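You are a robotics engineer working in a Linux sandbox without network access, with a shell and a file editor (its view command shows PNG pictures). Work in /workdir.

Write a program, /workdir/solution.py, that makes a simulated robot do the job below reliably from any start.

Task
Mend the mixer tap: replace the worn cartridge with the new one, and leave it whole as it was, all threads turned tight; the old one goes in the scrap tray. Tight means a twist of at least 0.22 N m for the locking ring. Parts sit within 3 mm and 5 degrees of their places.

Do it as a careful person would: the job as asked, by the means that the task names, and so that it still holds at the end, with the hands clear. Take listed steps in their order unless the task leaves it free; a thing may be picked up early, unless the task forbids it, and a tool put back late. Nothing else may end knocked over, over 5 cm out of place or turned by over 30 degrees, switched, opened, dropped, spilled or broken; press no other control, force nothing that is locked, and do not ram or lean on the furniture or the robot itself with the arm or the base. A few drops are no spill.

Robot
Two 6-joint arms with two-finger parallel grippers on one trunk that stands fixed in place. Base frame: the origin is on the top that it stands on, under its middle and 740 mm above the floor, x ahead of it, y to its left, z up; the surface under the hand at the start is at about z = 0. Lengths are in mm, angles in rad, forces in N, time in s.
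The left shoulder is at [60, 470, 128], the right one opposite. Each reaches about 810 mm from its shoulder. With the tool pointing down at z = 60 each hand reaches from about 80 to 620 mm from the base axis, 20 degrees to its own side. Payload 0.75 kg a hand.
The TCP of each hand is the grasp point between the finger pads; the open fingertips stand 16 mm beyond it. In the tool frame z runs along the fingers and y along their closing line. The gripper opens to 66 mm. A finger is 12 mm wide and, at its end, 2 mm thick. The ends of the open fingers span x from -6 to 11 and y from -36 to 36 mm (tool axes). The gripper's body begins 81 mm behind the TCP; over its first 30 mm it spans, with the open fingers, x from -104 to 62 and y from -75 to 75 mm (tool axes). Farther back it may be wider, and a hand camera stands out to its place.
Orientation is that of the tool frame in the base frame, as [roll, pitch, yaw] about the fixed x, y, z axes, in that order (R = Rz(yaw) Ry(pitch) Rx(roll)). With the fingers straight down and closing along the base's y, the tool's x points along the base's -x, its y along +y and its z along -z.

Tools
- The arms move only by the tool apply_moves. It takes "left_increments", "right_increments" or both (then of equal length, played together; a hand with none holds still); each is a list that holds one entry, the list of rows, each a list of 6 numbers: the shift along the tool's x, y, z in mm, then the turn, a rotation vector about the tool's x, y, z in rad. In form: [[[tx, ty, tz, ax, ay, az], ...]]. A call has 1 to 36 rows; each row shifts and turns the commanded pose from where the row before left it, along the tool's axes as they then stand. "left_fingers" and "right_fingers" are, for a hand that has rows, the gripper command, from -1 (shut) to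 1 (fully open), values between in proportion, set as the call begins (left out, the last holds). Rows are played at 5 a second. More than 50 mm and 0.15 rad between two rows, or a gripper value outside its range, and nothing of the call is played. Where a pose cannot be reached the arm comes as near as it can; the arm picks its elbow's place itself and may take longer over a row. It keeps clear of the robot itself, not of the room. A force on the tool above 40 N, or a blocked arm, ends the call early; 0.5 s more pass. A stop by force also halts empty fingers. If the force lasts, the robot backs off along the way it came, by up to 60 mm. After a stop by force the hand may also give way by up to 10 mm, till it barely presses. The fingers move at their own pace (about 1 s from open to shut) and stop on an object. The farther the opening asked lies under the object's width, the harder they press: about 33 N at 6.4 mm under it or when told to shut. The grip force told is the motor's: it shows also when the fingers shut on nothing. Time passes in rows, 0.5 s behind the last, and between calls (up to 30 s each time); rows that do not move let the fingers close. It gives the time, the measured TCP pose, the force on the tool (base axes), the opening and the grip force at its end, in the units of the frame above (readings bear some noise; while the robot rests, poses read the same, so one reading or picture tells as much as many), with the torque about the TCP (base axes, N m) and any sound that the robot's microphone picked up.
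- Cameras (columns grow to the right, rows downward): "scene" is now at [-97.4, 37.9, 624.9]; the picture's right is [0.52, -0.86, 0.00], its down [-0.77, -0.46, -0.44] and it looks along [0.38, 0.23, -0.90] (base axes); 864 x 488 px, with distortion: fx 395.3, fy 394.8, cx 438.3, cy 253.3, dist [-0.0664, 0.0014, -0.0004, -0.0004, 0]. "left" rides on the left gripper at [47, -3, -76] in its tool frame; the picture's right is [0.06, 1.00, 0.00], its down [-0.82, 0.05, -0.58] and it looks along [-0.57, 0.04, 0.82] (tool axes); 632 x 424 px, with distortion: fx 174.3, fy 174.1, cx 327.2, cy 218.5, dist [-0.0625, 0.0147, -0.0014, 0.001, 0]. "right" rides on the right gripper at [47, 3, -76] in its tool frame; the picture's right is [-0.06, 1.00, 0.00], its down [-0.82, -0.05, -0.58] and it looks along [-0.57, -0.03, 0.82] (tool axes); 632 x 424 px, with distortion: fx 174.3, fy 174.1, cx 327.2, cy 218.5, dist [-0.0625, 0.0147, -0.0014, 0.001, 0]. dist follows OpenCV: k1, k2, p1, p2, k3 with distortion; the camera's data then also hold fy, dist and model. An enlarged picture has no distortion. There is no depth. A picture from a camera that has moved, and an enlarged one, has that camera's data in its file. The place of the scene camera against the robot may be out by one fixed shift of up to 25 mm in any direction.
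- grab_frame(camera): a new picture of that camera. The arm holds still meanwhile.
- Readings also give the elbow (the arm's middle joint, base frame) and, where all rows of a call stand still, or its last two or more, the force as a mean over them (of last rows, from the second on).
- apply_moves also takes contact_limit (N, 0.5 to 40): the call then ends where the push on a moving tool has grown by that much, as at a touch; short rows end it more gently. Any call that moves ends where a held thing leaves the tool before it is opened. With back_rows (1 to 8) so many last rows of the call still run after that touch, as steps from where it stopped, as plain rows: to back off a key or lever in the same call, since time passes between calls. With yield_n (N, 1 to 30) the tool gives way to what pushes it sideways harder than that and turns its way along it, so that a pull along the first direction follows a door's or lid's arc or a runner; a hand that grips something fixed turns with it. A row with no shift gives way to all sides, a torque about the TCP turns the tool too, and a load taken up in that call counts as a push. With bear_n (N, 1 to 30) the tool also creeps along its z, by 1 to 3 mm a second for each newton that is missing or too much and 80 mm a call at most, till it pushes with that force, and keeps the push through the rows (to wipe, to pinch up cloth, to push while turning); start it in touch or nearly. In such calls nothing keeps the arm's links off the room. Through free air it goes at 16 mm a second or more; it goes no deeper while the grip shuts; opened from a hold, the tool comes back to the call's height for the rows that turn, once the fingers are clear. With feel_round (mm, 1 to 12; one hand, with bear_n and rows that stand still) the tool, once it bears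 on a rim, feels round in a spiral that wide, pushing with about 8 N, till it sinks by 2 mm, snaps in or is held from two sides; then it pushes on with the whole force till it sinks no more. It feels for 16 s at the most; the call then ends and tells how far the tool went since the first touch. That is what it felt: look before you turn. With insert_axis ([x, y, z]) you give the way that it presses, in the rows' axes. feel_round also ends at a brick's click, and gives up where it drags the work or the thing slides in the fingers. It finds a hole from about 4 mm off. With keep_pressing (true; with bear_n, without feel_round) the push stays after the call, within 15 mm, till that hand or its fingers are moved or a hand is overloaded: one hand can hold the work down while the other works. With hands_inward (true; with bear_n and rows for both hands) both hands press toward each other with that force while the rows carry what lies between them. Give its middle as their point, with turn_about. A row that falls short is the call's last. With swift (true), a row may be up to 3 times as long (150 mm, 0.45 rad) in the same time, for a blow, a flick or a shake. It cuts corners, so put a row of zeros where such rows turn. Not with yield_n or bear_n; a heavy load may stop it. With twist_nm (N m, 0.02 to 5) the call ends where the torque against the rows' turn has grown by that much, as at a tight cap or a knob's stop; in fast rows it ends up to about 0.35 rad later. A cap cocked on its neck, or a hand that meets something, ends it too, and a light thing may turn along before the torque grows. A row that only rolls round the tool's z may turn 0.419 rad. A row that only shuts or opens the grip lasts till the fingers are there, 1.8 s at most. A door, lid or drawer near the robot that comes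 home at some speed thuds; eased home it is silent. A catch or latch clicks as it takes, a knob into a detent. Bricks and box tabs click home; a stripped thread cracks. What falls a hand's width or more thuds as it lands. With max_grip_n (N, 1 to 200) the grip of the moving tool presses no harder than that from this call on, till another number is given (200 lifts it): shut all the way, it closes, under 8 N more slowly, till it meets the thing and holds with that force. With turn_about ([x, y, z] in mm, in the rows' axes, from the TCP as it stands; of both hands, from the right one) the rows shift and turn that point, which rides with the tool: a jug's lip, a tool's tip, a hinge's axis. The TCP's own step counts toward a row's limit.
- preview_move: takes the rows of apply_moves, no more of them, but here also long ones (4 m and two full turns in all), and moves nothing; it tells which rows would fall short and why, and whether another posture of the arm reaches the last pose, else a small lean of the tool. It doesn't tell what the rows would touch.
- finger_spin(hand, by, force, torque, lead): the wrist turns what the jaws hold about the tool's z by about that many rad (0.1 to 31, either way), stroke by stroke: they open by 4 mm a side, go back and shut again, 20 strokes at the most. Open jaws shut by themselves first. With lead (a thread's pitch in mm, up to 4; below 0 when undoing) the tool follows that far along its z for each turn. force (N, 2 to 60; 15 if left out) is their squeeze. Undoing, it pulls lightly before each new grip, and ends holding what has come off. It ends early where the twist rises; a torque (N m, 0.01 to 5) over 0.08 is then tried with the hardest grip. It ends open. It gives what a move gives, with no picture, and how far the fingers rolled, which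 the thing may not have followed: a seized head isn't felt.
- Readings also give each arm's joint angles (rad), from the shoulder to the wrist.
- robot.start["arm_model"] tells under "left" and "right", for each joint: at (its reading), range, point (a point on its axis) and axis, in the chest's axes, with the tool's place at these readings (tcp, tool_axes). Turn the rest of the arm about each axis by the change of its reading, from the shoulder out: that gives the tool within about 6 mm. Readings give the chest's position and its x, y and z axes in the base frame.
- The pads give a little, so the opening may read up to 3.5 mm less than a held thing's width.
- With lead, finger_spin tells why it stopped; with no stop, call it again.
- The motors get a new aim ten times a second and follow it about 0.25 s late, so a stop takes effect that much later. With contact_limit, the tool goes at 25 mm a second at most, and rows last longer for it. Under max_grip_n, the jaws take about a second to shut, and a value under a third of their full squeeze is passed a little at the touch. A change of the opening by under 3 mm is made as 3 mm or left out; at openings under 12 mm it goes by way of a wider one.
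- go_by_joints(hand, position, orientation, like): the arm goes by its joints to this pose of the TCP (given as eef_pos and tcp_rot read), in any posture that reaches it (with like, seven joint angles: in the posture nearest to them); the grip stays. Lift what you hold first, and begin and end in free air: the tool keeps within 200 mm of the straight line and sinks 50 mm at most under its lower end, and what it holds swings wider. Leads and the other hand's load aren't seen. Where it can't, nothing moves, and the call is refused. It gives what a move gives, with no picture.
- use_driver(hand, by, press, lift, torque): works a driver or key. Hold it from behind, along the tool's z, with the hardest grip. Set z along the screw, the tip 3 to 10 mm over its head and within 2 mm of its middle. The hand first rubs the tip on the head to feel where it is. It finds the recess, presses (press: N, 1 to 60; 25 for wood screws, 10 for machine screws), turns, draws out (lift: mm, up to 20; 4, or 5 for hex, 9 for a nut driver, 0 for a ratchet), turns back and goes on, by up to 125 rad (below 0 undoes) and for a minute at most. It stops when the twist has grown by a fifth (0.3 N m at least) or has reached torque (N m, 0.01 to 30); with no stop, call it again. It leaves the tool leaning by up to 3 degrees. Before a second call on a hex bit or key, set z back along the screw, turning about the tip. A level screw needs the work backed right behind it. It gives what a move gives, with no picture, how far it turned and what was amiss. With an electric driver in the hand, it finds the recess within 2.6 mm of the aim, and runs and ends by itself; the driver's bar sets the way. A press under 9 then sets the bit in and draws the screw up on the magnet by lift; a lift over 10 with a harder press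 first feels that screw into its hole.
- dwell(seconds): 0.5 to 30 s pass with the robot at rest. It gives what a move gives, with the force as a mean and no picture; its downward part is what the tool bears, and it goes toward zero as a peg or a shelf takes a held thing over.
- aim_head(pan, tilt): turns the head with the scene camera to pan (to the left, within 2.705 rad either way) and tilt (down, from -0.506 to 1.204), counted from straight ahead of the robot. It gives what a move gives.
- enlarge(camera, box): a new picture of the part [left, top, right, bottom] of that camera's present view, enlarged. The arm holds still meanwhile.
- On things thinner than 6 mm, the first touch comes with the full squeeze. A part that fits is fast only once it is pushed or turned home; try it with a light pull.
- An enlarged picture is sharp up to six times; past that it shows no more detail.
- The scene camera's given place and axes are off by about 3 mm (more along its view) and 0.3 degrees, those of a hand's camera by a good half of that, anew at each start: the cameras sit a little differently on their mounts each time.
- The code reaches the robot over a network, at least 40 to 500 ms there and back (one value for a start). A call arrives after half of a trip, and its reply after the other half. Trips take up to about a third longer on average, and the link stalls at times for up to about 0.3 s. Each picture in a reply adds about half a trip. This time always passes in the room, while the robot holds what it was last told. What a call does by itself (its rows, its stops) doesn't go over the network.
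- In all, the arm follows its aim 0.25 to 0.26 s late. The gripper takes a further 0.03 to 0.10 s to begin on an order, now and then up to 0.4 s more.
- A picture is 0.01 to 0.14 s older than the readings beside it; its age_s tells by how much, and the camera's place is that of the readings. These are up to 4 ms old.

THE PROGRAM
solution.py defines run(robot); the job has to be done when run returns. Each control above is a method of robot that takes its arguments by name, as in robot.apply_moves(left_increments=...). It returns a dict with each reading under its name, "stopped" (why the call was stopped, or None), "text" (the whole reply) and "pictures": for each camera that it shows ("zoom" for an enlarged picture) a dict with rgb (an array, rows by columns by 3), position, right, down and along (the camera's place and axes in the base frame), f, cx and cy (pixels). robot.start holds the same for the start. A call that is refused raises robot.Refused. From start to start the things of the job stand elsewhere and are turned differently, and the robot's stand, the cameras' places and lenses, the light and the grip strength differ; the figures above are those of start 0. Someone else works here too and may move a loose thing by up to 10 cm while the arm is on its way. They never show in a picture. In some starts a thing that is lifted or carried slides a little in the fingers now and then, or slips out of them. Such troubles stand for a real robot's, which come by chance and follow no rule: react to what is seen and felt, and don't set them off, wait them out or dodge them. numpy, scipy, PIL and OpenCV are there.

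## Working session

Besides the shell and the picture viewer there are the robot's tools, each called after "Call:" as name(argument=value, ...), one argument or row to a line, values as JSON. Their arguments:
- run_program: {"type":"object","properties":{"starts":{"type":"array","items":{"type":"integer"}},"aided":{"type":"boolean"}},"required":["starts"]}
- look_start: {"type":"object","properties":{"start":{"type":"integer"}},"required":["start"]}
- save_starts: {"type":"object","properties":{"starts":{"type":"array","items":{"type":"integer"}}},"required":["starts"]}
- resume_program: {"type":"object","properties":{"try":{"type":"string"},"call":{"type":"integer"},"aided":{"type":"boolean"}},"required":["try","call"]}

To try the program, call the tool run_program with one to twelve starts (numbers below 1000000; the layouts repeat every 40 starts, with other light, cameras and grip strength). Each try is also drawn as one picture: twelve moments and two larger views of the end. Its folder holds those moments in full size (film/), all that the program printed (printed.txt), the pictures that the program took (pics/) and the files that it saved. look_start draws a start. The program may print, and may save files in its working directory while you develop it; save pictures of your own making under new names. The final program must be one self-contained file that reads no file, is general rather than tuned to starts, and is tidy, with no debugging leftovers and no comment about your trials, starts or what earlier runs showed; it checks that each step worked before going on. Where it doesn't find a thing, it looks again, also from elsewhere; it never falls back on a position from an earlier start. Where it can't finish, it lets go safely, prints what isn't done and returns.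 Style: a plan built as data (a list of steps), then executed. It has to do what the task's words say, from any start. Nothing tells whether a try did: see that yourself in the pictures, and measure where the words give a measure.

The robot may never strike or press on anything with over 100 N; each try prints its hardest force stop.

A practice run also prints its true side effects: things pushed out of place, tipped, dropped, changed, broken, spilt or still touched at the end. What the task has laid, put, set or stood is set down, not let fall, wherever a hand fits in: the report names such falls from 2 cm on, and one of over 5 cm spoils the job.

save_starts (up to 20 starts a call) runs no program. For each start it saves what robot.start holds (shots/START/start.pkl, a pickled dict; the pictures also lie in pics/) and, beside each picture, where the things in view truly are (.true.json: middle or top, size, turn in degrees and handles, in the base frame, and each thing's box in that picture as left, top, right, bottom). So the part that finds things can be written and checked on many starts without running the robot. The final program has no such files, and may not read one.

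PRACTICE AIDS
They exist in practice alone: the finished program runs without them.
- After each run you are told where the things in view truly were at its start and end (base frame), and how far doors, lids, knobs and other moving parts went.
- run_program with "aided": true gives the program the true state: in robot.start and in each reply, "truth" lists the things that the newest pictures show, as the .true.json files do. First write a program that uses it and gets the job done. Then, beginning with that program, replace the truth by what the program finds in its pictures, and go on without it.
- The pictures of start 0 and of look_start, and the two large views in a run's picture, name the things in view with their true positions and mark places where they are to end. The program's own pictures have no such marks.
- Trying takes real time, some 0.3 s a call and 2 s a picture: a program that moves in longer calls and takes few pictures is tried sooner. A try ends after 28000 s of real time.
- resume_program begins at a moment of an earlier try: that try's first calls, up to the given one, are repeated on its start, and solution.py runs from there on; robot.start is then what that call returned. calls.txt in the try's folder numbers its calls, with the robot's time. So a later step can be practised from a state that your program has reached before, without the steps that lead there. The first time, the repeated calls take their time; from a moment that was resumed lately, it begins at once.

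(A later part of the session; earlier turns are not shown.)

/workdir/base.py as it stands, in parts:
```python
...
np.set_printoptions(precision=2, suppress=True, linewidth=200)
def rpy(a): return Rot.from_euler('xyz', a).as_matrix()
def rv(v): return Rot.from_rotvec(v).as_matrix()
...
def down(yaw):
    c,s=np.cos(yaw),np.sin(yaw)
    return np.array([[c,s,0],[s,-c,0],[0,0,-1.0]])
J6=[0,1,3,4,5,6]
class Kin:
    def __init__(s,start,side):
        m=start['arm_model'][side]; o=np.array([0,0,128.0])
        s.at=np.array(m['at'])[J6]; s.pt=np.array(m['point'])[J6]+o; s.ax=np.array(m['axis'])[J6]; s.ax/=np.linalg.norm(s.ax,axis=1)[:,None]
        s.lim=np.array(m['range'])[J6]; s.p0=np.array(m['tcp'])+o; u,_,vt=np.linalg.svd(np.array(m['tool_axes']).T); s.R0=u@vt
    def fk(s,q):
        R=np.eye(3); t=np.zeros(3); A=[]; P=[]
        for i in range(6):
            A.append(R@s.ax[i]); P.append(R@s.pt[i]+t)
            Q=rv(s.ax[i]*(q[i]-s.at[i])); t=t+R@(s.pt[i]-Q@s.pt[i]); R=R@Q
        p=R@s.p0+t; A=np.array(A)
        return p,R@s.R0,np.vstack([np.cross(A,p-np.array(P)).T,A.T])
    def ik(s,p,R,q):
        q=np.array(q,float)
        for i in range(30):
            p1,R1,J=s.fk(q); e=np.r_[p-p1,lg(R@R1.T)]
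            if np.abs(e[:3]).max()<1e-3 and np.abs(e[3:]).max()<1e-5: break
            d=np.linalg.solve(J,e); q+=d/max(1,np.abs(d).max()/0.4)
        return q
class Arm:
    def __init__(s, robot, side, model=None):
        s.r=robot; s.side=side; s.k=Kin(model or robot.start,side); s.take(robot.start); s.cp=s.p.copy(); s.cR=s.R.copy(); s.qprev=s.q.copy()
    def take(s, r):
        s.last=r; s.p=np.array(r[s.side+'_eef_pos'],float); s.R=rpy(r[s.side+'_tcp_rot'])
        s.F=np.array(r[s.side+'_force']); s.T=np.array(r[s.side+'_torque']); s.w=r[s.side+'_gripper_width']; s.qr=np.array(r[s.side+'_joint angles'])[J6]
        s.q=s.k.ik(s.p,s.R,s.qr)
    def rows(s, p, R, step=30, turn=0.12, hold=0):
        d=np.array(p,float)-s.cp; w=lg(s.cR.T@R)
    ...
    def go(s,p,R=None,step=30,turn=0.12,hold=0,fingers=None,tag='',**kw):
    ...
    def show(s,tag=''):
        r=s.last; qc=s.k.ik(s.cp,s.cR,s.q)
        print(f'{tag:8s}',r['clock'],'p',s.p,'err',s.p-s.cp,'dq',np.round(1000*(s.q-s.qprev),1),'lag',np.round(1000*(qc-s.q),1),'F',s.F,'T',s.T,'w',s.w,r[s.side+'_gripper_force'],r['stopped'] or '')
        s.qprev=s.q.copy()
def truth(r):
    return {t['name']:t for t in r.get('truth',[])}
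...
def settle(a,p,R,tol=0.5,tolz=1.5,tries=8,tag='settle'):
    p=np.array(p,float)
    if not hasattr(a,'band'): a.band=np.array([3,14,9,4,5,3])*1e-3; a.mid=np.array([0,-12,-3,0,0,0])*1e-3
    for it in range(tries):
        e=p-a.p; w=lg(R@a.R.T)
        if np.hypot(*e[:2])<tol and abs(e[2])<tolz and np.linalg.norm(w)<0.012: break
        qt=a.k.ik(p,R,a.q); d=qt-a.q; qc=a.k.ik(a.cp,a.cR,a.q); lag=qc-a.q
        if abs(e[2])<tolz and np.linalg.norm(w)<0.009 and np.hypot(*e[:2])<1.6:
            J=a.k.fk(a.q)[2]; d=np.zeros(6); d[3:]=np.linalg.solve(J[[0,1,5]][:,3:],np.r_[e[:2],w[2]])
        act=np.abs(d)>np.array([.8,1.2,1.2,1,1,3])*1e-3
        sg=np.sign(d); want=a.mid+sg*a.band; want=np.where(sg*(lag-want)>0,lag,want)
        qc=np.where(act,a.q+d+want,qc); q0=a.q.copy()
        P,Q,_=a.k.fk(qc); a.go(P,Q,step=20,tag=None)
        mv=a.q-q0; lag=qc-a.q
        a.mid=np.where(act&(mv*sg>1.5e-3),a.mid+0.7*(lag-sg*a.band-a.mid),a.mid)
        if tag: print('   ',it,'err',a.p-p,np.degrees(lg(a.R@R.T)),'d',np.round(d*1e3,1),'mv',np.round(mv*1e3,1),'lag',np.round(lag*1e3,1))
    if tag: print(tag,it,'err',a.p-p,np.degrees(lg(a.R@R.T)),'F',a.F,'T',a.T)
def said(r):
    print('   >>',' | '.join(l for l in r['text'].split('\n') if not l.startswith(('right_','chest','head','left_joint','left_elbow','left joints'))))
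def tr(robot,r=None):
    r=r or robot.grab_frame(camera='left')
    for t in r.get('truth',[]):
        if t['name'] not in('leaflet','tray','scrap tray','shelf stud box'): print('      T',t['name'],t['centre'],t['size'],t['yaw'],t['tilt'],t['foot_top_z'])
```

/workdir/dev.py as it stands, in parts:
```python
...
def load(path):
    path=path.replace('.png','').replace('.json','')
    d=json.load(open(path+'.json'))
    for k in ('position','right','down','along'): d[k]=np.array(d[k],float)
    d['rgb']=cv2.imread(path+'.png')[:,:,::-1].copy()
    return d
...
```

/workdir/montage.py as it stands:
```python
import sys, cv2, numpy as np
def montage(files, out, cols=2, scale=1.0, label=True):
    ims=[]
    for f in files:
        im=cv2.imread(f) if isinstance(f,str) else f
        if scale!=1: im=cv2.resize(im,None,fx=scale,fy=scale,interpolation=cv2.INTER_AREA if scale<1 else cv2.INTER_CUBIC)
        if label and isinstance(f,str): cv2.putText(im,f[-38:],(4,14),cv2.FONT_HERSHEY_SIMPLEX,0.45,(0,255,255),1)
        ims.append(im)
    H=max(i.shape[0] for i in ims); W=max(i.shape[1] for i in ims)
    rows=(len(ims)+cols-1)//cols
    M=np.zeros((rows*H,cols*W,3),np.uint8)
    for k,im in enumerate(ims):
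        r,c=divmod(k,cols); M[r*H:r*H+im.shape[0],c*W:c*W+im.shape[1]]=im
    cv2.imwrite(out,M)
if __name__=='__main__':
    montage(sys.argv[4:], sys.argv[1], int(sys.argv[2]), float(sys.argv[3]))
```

View /workdir/v/a.png

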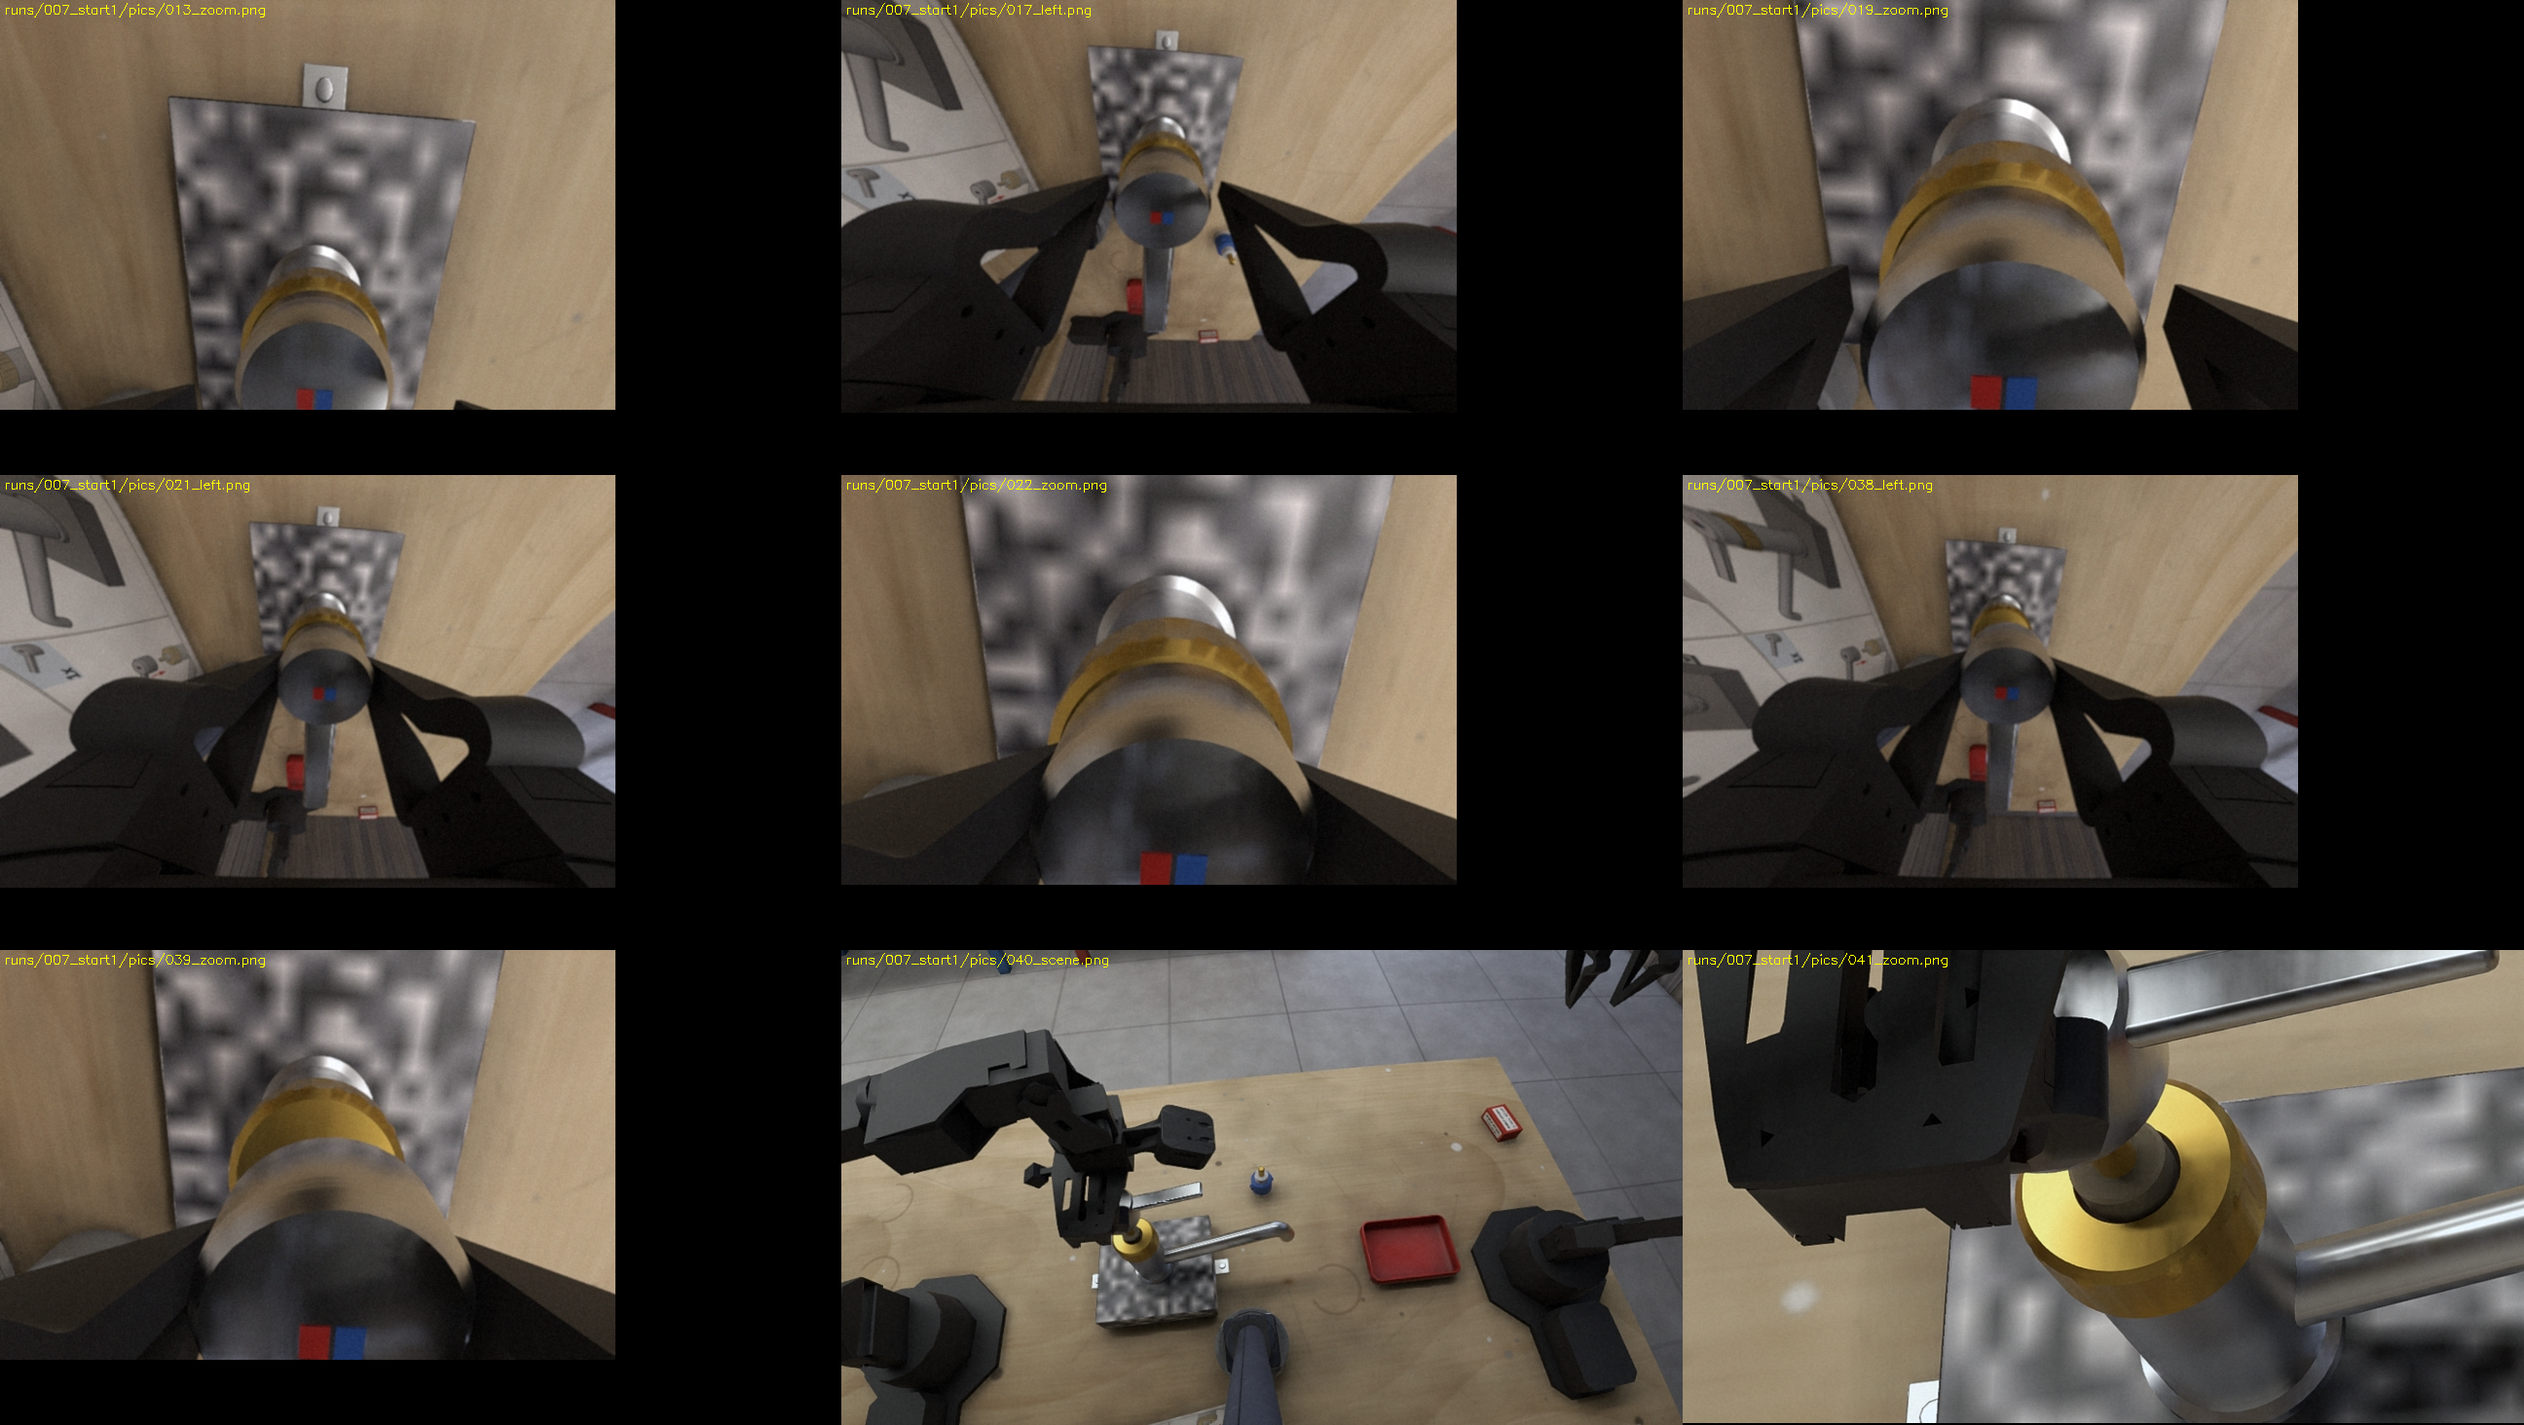

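```bash
cd /workdir; python3 - <<'EOF'
s=open('base.py').read()
s=s.replace("def rpy(a)","import builtins\nLOG=open('log.txt','w')\ndef print(*a): builtins.print(*a,file=LOG,flush=True)\ndef rpy(a)",1)
s=s.replace("a.band=np.array([3,14,9,4,5,3])","a.band=np.array([2.5,14,7,1.3,2.5,2])").replace("a.mid=np.array([0,-12,-3,0,0,0])","a.mid=np.array([-2,-6,-3,5,0,-4])")
s=s.replace("        if tag: print('   ',it,","        if tag=='v': print('   ',it,")
s=s.replace("def tr(robot,r=None):","def tr(robot,r=None,only=''):").replace("if t['name'] not in(","if only in t['name'] and t['name'] not in(")
s=s.replace("'left joints')","'left joints','left_eef','left_tcp','clock','left_force','left_torque','left_grip')")
open('base.py','w').write(s)
EOF
cat > exp.py <<'EOF'
dR=rv(np.radians([-1.5,-2.63,3.53])); dp=np.array([-2.4,-4.4,4.8])
def run(robot):
    T=truth(robot.start); c=np.array(T['locking ring']['centre'])
    a=Arm(robot,'left')
    R=dR.T@down(np.pi/2)
    def at(z,dx=0,dy=0): return np.array([c[0]+dx,c[1]+dy,z])-dp
    a.go(at(260),R); a.go(at(220),R); settle(a,at(215),R)
    a.go(a.cp+[0,0,-30],step=10); settle(a,at(178),R)
    a.go(a.cp,hold=6,fingers=-1)
    a.go(a.cp+[0,0,70],step=5)
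    a.go([300,260,230]); a.go([300,260,50]); settle(a,[300,260,40],R); tr(robot,only='lever')
    r=a.go(a.cp+[0,0,-45],step=3,contact_limit=6); said(r); tr(robot,r,'lever')
    a.cp=a.p.copy()
    r=a.go(a.cp,hold=6,fingers=1); tr(robot,r,'lever')
    r=a.go(a.cp+[0,0,60]); tr(robot,only='lever'); robot.enlarge(camera='left',box=[200,60,450,230])
    a.go([300,260,230]); a.go(at(230)); a.go(at(200)); settle(a,at(195),R); robot.enlarge(camera='left',box=[220,90,430,230])
    a.go(a.cp+[0,0,-40],step=10); settle(a,at(148),R); tr(robot,only='ring'); robot.enlarge(camera='left',box=[220,90,430,230])
    for k in range(5):
        r=robot.finger_spin(hand='left',by=-3.14,force=30,lead=-1.5); a.take(r); a.show('spin'); said(r); tr(robot,only='ring')
        if a.w<55: break
    robot.enlarge(camera='left',box=[220,90,430,230])
EOF
cat base.py exp.py > solution.py
```

```text
(no output)
```

Call:
run_program(
  starts=[1],
  aided=true,
)

```text
start 1: the program ran to its end; ended at 234 s after 47 calls; force stops 0; side effects: mx ring is still touched; picture: runs/008_start1/film.png
truly, at the start (base frame, mm): new cartridge middle [260.0, -45.0, 34.0], turned 21.0 degrees; locking ring middle [130.0, 130.0, 141.0], turned 90.0 degrees; tap lever middle [130.0, 92.0, 177.0], turned 90.0 degrees; tray top [115.0, -262.0, 4.0], turned 89.0 degrees; shelf stud box middle [340.0, -520.0, 14.0], turned 8.0 degrees; scrap tray middle [115.0, -262.0, 13.0], turned 89.0 degrees
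truly, at the end (base frame, mm): new cartridge middle [260.0, -45.0, 34.0], turned 21.0 degrees; locking ring middle [130.0, 130.0, 144.0], turned 160.0 degrees; tap lever middle [307.0, 217.0, 23.0], turned 95.0 degrees; worn cartridge middle [130.0, 130.0, 146.0], turned 90.0 degrees; tray top [115.0, -262.0, 4.0], turned 89.0 degrees; leaflet middle [-181.0, 175.0, 133.0], turned 97.0 degrees; shelf stud box middle [340.0, -520.0, 14.0], turned 8.0 degrees; scrap tray middle [115.0, -262.0, 13.0], turned 89.0 degrees
```

```bash
cd /workdir; d=$(ls -d runs/* | tail -1); cat $d/log.txt | sed 's/dq .* lag/lag/'; tail -12 $d/calls.txt;  python3 montage.py v/a.png 2 1 $(ls $d/pics/*zoom.png)
```

```text
         3.5 p [133.7 131.7 251.5] err [ 1.3 -2.7 -3.7] lag [ -0.9 -18.2   8.8   4.8  -4.5 -14.1] F [  3.7 -13.2   6.7] T [0.3  0.   0.05] w 66.0 0.1 
         4.6 p [133.5 132.5 210.9] err [ 1.1 -1.9 -4.3] lag [ -0.9 -16.3   4.6   4.7  -1.3  -9.6] F [  3.7 -13.9   5.6] T [ 0.29  0.   -0.01] w 66.0 0.0 
settle 1 err [-0.1  0.1  0.4] [-0.05 -0.06  0.08] F [  3.3 -14.    5.9] T [0.27 0.15 0.01]
         6.9 p [132.4 135.  186.2] err [ 0.23 -1.56  0.46] lag [ -5.   -6.3   9.1   7.9  -4.8 -10.4] F [ 2.6 -9.   4.9] T [0.25 0.12 0.03] w 66.0 0.1 
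settle 5 err [0.3 0.1 0.4] [-0.05 -0.06 -0.04] F [-3.3 12.  -5.9] T [-0.29 -0.14 -0.01]
         14.3 p [130.5 134.8 173.9] err [-2.25  2.59  0.62] lag [ -7.2  10.   -9.7   4.5  -0.2 -11.2] F [-3.4  8.3  0.4] T [-0.44 -0.08  0.02] w 43.0 30.1 
         17.9 p [131.8 131.4 235.2] err [-0.95 -0.81 -8.08] lag [ -6.  -13.1 -11.9   4.9   7.1  -5.9] F [-1.3  4.4 -9.1] T [-0.32  0.    0.01] w 43.0 30.0 
         20.2 p [297.1 259.2 229.7] err [-2.9 -0.8 -0.3] lag [-3.   1.4 -2.9 -7.7 -4.6 -4.6] F [-2.1  1.7 -3. ] T [0.11 0.3  0.01] w 43.0 30.0 
         22.2 p [301.  257.9  56.4] err [ 1.  -2.1  6.4] lag [-0.3 15.3  6.1 -4.9 -6.3 -2.7] F [ 2.6 -2.3  5.5] T [ 0.21  0.13 -0.02] w 43.0 30.0 
settle 6 err [-0.1  0.3  1.4] [-0.04 -0.   -0.15] F [-1.4 -0.4 -8.6] T [-0.21 -0.24  0.02]
      T tap lever [300.0, 220.0, 44.0] [121.0, 45.0, 45.0] 89.0 1 [20.0, 67.0]
         30.1 p [303.2 258.2  40.8] err [-1.05 -1.5  37.46] lag [  -2.5   85.4   41.2   -5.9 -125.9   -0.9] F [-1.3  1.5 -2.4] T [-0.21 -0.22  0.05] w 43.0 30.2 stopped in row 6 (left hand): the force on the tool changed by as much as was asked; the commanded pose now lies on the row's line, as far along as the tool got
   >> stopped in row 6 (left hand): the force on the tool changed by as much as was asked; the commanded pose now lies on the row's line, as far along as the tool got
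      T tap lever [303.0, 218.0, 44.0] [121.0, 45.0, 45.0] 89.0 1 [20.0, 67.0]
         32.7 p [303.1 258.6  40.7] err [-0.1  0.4 -0.1] lag [ 3.8  1.1 -1.9 -6.   1.5  5.8] F [ 5.6 -2.5 -0.7] T [-0.02 -0.01  0.06] w 66.0 0.2 
      T tap lever [307.0, 217.0, 23.0] [121.0, 45.0, 45.0] 95.0 0 [0.0, 45.0]
         33.9 p [300.9 260.4  91.1] err [-2.3  2.2 -9.7] lag [  3.5 -16.8 -16.1  -5.3  13.5   6. ] F [-1.3  1.1 -7.6] T [-0.22 -0.13  0.03] w 66.0 0.1 
      T tap lever [307.0, 217.0, 23.0] [121.0, 45.0, 45.0] 95.0 0 [0.0, 45.0]
         36.3 p [299.7 261.1 221.1] err [-0.3  1.1 -8.9] lag [  5.  -10.3 -19.   -4.8  10.    5.3] F [-1.3  0.7 -8. ] T [-0.23 -0.13 -0.01] w 66.0 0.1 
         38.5 p [133.1 140.3 225.9] err [0.7 5.9 0.7] lag [ -0.3  17.4 -17.6  10.4  -1.5  -1.8] F [-2.5 12.6 -7.1] T [ 0.22 -0.05 -0.02] w 66.0 0.2 
         39.4 p [132.8 136.9 202.6] err [0.4 2.5 7.4] lag [-1.4 20.7  1.1  7.2 -5.6 -5.7] F [ 0.9 -1.4  5.9] T [ 0.29 -0.03 -0.01] w 66.0 0.1 
settle 5 err [-0.1 -0.1 -0.7] [-0.33  0.07  0.08] F [ 1.5 -2.6  5.5] T [ 0.27  0.1  -0.05]
         46.4 p [132.7 133.2 150.5] err [0.95 0.35 6.78] lag [ -2.7  16.4   4.2  10.   -4.7 -12.2] F [ 0.8 -1.7  6. ] T [0.29 0.06 0.05] w 66.0 0.1 
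settle 1 err [0.1 0.2 0.2] [0.08 0.05 0.14] F [ 0.9 -2.9  6.2] T [0.31 0.1  0.02]
      T locking ring [130.0, 130.0, 141.0] [52.0, 52.0, 24.0] 90.0 0 [129.0, 153.0]
spin     71.3 p [131.7 140.4 143.2] err [0.52 6.26 6.75] lag [   -2.1    24.2    -5.7    13.8   -18.7 -2947.6] F [ 1.7 -5.2  3.4] T [0.26 0.1  0.01] w 65.0 0.1 
   >> left_mean force: [1.54, -3.6, 1.99] | fingers rolled: -3.142 | strokes: 3
      T locking ring [130.0, 130.0, 142.0] [52.0, 52.0, 24.0] -90.0 0 [130.0, 154.0]
spin     122.1 p [130.5 135.5 142.7] err [-0.68  1.36  6.25] lag [   -4.2    20.     -2.      5.4    -1.8 -2860.4] F [ 0.7 -2.6  0.7] T [0.05 0.14 0.03] w 65.8 0.0 
   >> left_mean force: [0.48, -2.63, 0.87] | fingers rolled: -3.142 | strokes: 2
      T locking ring [130.0, 130.0, 143.0] [52.0, 52.0, 24.0] 89.0 0 [131.0, 155.0]
spin     193.1 p [130.9 137.7 128.8] err [-0.28  3.56 -7.65] lag [   6.5   -1.5  -25.6   -8.8   20.8 2953.7] F [1.8 0.6 2.3] T [-0.29 -0.15 -0.47] w 66.0 0.2 
   >> left_mean force: [1.72, -0.11, 2.13] | fingers rolled: -1.292 | strokes: 4
      T locking ring [130.0, 130.0, 144.0] [52.0, 52.0, 24.0] 160.0 0 [132.0, 155.0]
spin     232.6 p [130.4 137.2 122.7] err [ -0.78   3.06 -13.75] lag [    8.8   -12.2   -34.3   -17.1    35.1 -1700.1] F [ 1.2 -2.8  1.8] T [-0.34 -0.04 -0.03] w 47.9 30.0 the grip shut on nothing
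   >> left_mean force: [1.18, -2.84, 1.25] | fingers rolled: 0.0 | strokes: 0 | stopped: the grip shut on nothing
      T locking ring [130.0, 130.0, 144.0] [52.0, 52.0, 24.0] 160.0 0 [132.0, 155.0]
36 47.4 s apply_moves
37 47.6 s grab_frame
38 48.0 s enlarge
39 71.3 s finger_spin
40 71.5 s grab_frame
41 122.1 s finger_spin
42 122.3 s grab_frame
43 193.1 s finger_spin
44 193.4 s grab_frame
45 232.6 s finger_spin
46 232.9 s grab_frame
47 233.3 s enlarge
```

View /workdir/v/a.png

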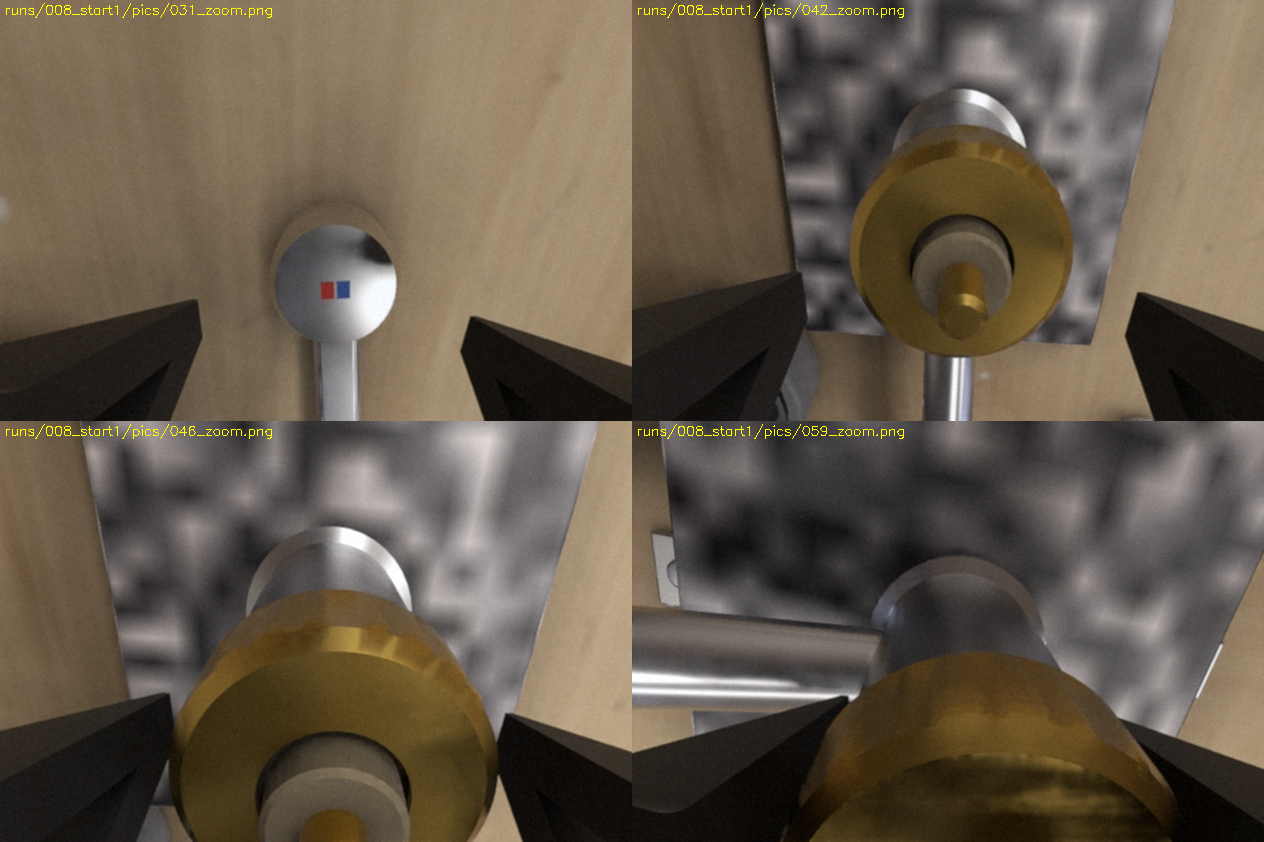

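```bash
cd /workdir; python3 - <<'EOF'
import pickle
d=pickle.load(open('shots/1/start.pkl','rb'))
open('model1.py','w').write('MODEL='+repr({'arm_model':d['arm_model']})+'\n')
s=open('base.py').read()
s=s.replace("        s.qprev=s.q.copy()\ndef truth","        s.qprev=s.q.copy()\n    def roll(s,ang,dz=0,tag='roll',**kw):\n        n=int(np.ceil(abs(ang)/0.3)); d=s.cR.T@np.array([0,0,dz])\n        rows=[[0,0,float(d[2]/n),0,0,float(ang/n)]]*n\n        r=s.r.apply_moves(**{s.side+'_increments':[rows]},**kw); s.take(r); s.cp=s.cp+s.cR[:,2]*d[2]; s.cR=s.cR@rv([0,0,ang]); s.show(tag); return r\ndef truth")
s=s.replace("r=s.last; qc=s.k.ik(s.cp,s.cR,s.q)","r=s.last; qc=s.k.ik(s.cp,s.cR,s.q); DATA.append((tag,s.q.copy(),qc,s.F,s.T,s.w)); pickle.dump(DATA,open('data.pkl','wb'))").replace("class Kin:","DATA=[]\nclass Kin:")
s=s.replace("'dq',np.round(1000*(s.q-s.qprev),1),","'q6',round(s.q[5],2),")
open('base.py','w').write(s)
EOF
cat > exp.py <<'EOF'
dR=rv(np.radians([-1.5,-2.63,3.53])); dp=np.array([-2.4,-4.4,4.8])
def run(robot):
    c=np.array([130,130,141])
    a=Arm(robot,'left',MODEL)
    R=dR.T@down(np.pi/2)
    a.cp=a.p+[-1,-0.3,-6.7]
    def at(z,dx=0,dy=0): return np.array([c[0]+dx,c[1]+dy,z])-dp
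    a.roll(-2.5-a.q[5] if 0 else 0.01); 
    q=a.q[5]; a.roll(1.0); sg=np.sign(a.q[5]-q); print('sign',sg)
    for k in range(5):
        a.roll(2.6-sg*a.q[5]); Rk=a.R.copy(); y=np.arctan2((dR@Rk)[1,0],(dR@Rk)[0,0])
        settle(a,at(148+1.7*k),dR.T@down(y))
        a.go(a.cp,hold=5,fingers=-1,tag='grip'); tr(robot,only='ring')
        a.go(a.cp+[0,0,6],tag='bias')
        for j in range(4):
            r=a.roll(-1.3,dz=0.5); tr(robot,r,'ring')
        z=a.p[2]
        a.go(a.cp+[0,0,10],tag='pull'); tr(robot,only='ring')
        if a.p[2]>z+3: break
        a.go(a.cp+[0,0,-12],tag='relax')
        a.go(a.cp,hold=3,fingers=1,tag='open')
    for k in range(5):
        r=a.go(a.cp+[0,0,8],tag='lift');  tr(robot,r,'ring')
    tr(robot); robot.enlarge(camera='left',box=[220,90,430,230])
EOF
cat base.py model1.py exp.py > solution.py
```

```text
(no output)
```

Call:
resume_program(
  try="runs/008_start1",
  call=36,
  aided=true,
)

```text
start 1: the program ran to its end; ended at 73 s after 22 calls; force stops 0; side effects: mx worn is still touched; picture: runs/009_start1/film.png
truly, at the start (base frame, mm): new cartridge middle [260.0, -45.0, 34.0], turned 21.0 degrees; locking ring middle [130.0, 130.0, 141.0], turned 90.0 degrees; tap lever middle [130.0, 92.0, 177.0], turned 90.0 degrees; tray top [115.0, -262.0, 4.0], turned 89.0 degrees; shelf stud box middle [340.0, -520.0, 14.0], turned 8.0 degrees; scrap tray middle [115.0, -262.0, 13.0], turned 89.0 degrees
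truly, at the end (base frame, mm): new cartridge middle [260.0, -45.0, 34.0], turned 21.0 degrees; locking ring middle [130.0, 130.0, 143.0], turned 37.0 degrees; tap lever middle [307.0, 217.0, 23.0], turned 95.0 degrees; worn cartridge middle [131.0, 131.0, 148.0], turned 91.0 degrees; tray top [115.0, -262.0, 4.0], turned 89.0 degrees; shelf stud box middle [340.0, -520.0, 14.0], turned 8.0 degrees; leaflet middle [-181.0, 175.0, 133.0], turned 97.0 degrees; scrap tray middle [115.0, -262.0, 13.0], turned 89.0 degrees
```

```bash
cd /workdir; d=$(ls -d runs/* | tail -1); cat $d/log.txt | sed 's/\[52.0, 52.0, 24.0\]//'; tail -3 $d/calls.txt; python3 montage.py v/a.png 2 1 $(ls $d/pics/*.png | tail -2)
```

```text
roll     48.3 p [132.5 134.5 142.2] err [1.  0.1 5.5] q6 -0.32 lag [  2.5   6.6  11.2   0.8 -15.2   4.8] F [ 1.1 -3.6  6.5] T [ 0.34  0.   -0.03] w 66.0 0.0 
roll     49.8 p [131.5 134.9 140.8] err [0.  0.5 4.1] q6 -1.31 lag [  2.5   5.4   7.6  -3.8 -13.2  -0.6] F [ 0.4 -0.8  4.7] T [0.27 0.12 0.06] w 66.0 0.0 
sign -1.0
roll     51.6 p [131.7 134.9 140.3] err [0.2 0.5 3.6] q6 -2.61 lag [  3.1   2.5   9.3  -3.7 -15.6   4.4] F [ 0.7 -4.3  4.9] T [0.21 0.07 0.05] w 66.0 0.1 
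settle 3 err [0.2 0.4 1. ] [-0.1  -0.01  0.17] F [  3.4 -13.8   1.8] T [ 0.33  0.   -0.03]
grip     56.6 p [133.3 135.8 144.1] err [ 2.71  0.98 -4.78] q6 -2.6 lag [  5.9 -20.6   7.9   4.6 -14.8  14.5] F [ 2.7 -8.   0.2] T [ 0.61 -0.3  -0.02] w 52.5 29.8 
      T locking ring [130.0, 130.0, 141.0]  90.0 0 [129.0, 153.0]
bias     58.0 p [133.3 135.8 144.1] err [  2.71   0.98 -10.78] q6 -2.6 lag [  6.9 -25.   -7.7   2.5   6.1  14.8] F [  0.9  -2.9 -17.6] T [-0.33 -0.33  0.02] w 52.6 30.4 
roll     59.9 p [133.  139.  145.1] err [  2.39   4.19 -10.28] q6 -1.31 lag [  7.8 -25.8  -5.4   3.5 -13.2  24.1] F [ 1.4  1.6 -9.4] T [-0.55 -0.08 -0.04] w 52.5 29.9 
      T locking ring [130.0, 130.0, 142.0]  163.0 0 [130.0, 153.0]
roll     61.6 p [130.  139.9 145.7] err [ -0.63   5.09 -10.18] q6 -0.01 lag [  5.8 -25.5  -6.1  -7.  -20.3  25.4] F [-0.5  4.  -7.1] T [-0.35  0.25 -0.02] w 52.4 29.5 
      T locking ring [130.0, 130.0, 142.0]  -123.0 0 [130.0, 154.0]
roll     63.4 p [127.7 137.  147. ] err [-2.96  2.19 -9.38] q6 1.28 lag [  0.5 -24.4  -4.4 -13.  -11.   30.4] F [ -1.1  -1.6 -12.7] T [ 0.03  0.17 -0.06] w 52.4 29.2 
      T locking ring [130.0, 130.0, 142.0]  -50.0 0 [131.0, 154.0]
roll     65.1 p [130.4 134.7 147.5] err [-0.28 -0.11 -9.38] q6 2.59 lag [  1.6 -24.6  -3.4  -4.4   1.8  24.1] F [  0.   -3.8 -16.3] T [ 0.01  0.15 -0.04] w 52.2 29.3 
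      T locking ring [130.0, 130.0, 143.0]  25.0 0 [131.0, 155.0]
pull     66.1 p [130.7 135.4 151.8] err [  0.02   0.59 -15.08] q6 2.6 lag [  1.8 -32.6 -13.6  -2.4  10.3  12.9] F [ -0.8   0.9 -25.5] T [-0.47 -0.09  0.06] w 52.4 29.7 
      T locking ring [130.0, 130.0, 143.0]  22.0 0 [131.0, 155.0]
lift     67.4 p [130.7 137.1 156.9] err [  0.02   2.29 -17.98] q6 2.6 lag [  2.4 -36.9 -18.7  -1.4   6.3  12.9] F [ -1.4   3.6 -31.1] T [-0.35 -0.21  0.04] w 51.8 27.5 
      T locking ring [130.0, 130.0, 143.0]  18.0 0 [131.0, 155.0]
lift     68.4 p [131.  137.7 163.2] err [  0.32   2.89 -19.68] q6 2.6 lag [  2.9 -42.8 -17.8  -0.   -0.7  12.6] F [ -0.9   4.4 -26.2] T [-0.26  0.03  0.03] w 51.8 27.7 
      T locking ring [130.0, 130.0, 143.0]  16.0 0 [131.0, 155.0]
lift     70.2 p [131.8 135.7 183.2] err [ 1.12  0.89 -7.68] q6 2.61 lag [  4.6 -24.4   2.   -1.3 -12.9  11.4] F [ 1.8 -3.4  3.1] T [0.28 0.09 0.01] w 8.5 30.0 stopped in row 1 (left hand): the held thing left the tool; the commanded pose is now the measured one
      T locking ring [130.0, 130.0, 143.0]  37.0 0 [131.0, 155.0]
lift     71.2 p [131.4 136.7 184.6] err [  0.72   1.89 -14.28] q6 2.61 lag [  3.6 -28.4 -15.8  -0.4   1.2  12.7] F [ -1.9  10.1 -18.2] T [-0.49 -0.13 -0.02] w 8.5 29.6 
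      T locking ring [130.0, 130.0, 143.0]  37.0 0 [131.0, 155.0]
lift     72.1 p [131.2 136.6 184.9] err [  0.52   1.79 -21.98] q6 2.61 lag [  2.7 -42.8 -25.2  -0.    6.7  13.7] F [ -3.1   9.8 -31.1] T [-0.5  -0.08  0.  ] w 8.7 30.6 
      T locking ring [130.0, 130.0, 143.0]  37.0 0 [131.0, 155.0]
      T new cartridge [260.0, -45.0, 34.0] [35.0, 41.0, 68.0] 21.0 0 [0.0, 68.0]
      T locking ring [130.0, 130.0, 143.0]  37.0 0 [131.0, 155.0]
      T tap lever [307.0, 217.0, 23.0] [121.0, 45.0, 45.0] 95.0 0 [0.0, 45.0]
      T worn cartridge [131.0, 131.0, 148.0] [35.0, 41.0, 68.0] 91.0 0 [114.0, 182.0]
56 72.1 s apply_moves
57 72.4 s grab_frame
58 72.8 s enlarge
```

```bash
cd /workdir; cat > exp.py <<'EOF'
dR=rv(np.radians([-1.5,-2.63,3.53])); dp=np.array([-0.8,-7,4.8])
def run(robot):
    c=np.array([130,130,141])
    a=Arm(robot,'left',MODEL)
    R=dR.T@down(np.pi/2)
    a.cp=a.p+[-1,-0.3,-6.7]
    def at(z,dx=0,dy=0): return np.array([c[0]+dx,c[1]+dy,z])-dp
    sg=-1
    for k in range(6):
        a.roll(2.6-sg*a.q[5]); Rk=a.R.copy(); y=np.arctan2((dR@Rk)[1,0],(dR@Rk)[0,0])
        settle(a,at(148+1.7*k),dR.T@down(y))
        a.go(a.cp,hold=5,fingers=-1,tag='grip'); tr(robot,only='ring')
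        qc=a.q+np.array([0,-22,-8,0,3,0])*1e-3
        a.go(a.k.fk(qc)[0],tag='bias')
        for j in range(4):
            r=a.roll(-1.3,dz=0.5); tr(robot,r,'ring')
        z=truth(r)['locking ring']['centre'][2]
        a.go(a.cp+[0,0,4],tag='pull'); r=robot.grab_frame(camera='left'); tr(robot,r,only='ring')
        if truth(r)['locking ring']['centre'][2]>z+2: break
        a.go(a.cp+[0,0,-10],tag='relax')
        a.go(a.cp,hold=3,fingers=1,tag='open')
    for k in range(5):
        r=a.go(a.cp+[0,0,8],tag='lift');  tr(robot,r,'ring')
    tr(robot); robot.enlarge(camera='left',box=[220,90,430,230])
    a.roll(-sg*a.q[5]+0.2)
    tr(robot); robot.enlarge(camera='left',box=[220,110,430,270])
EOF
cat base.py model1.py exp.py > solution.py
```

```text
(no output)
```

Call:
resume_program(
  try="runs/008_start1",
  call=36,
  aided=true,
)

```text
start 1: the program ran to its end; ended at 140 s after 68 calls; force stops 0; side effects: mx ring is still touched; picture: runs/010_start1/film.png
truly, at the start (base frame, mm): new cartridge middle [260.0, -45.0, 34.0], turned 21.0 degrees; locking ring middle [130.0, 130.0, 141.0], turned 90.0 degrees; tap lever middle [130.0, 92.0, 177.0], turned 90.0 degrees; tray top [115.0, -262.0, 4.0], turned 89.0 degrees; shelf stud box middle [340.0, -520.0, 14.0], turned 8.0 degrees; scrap tray middle [115.0, -262.0, 13.0], turned 89.0 degrees
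truly, at the end (base frame, mm): new cartridge middle [260.0, -45.0, 34.0], turned 21.0 degrees; locking ring middle [131.0, 129.0, 194.0], turned 33.0 degrees; tap lever middle [307.0, 217.0, 23.0], turned 95.0 degrees; worn cartridge middle [130.0, 130.0, 146.0], turned 90.0 degrees; tray top [115.0, -262.0, 4.0], turned 89.0 degrees; shelf stud box middle [340.0, -520.0, 14.0], turned 8.0 degrees; leaflet middle [-181.0, 175.0, 133.0], turned 97.0 degrees; scrap tray middle [115.0, -262.0, 13.0], turned 89.0 degrees
```

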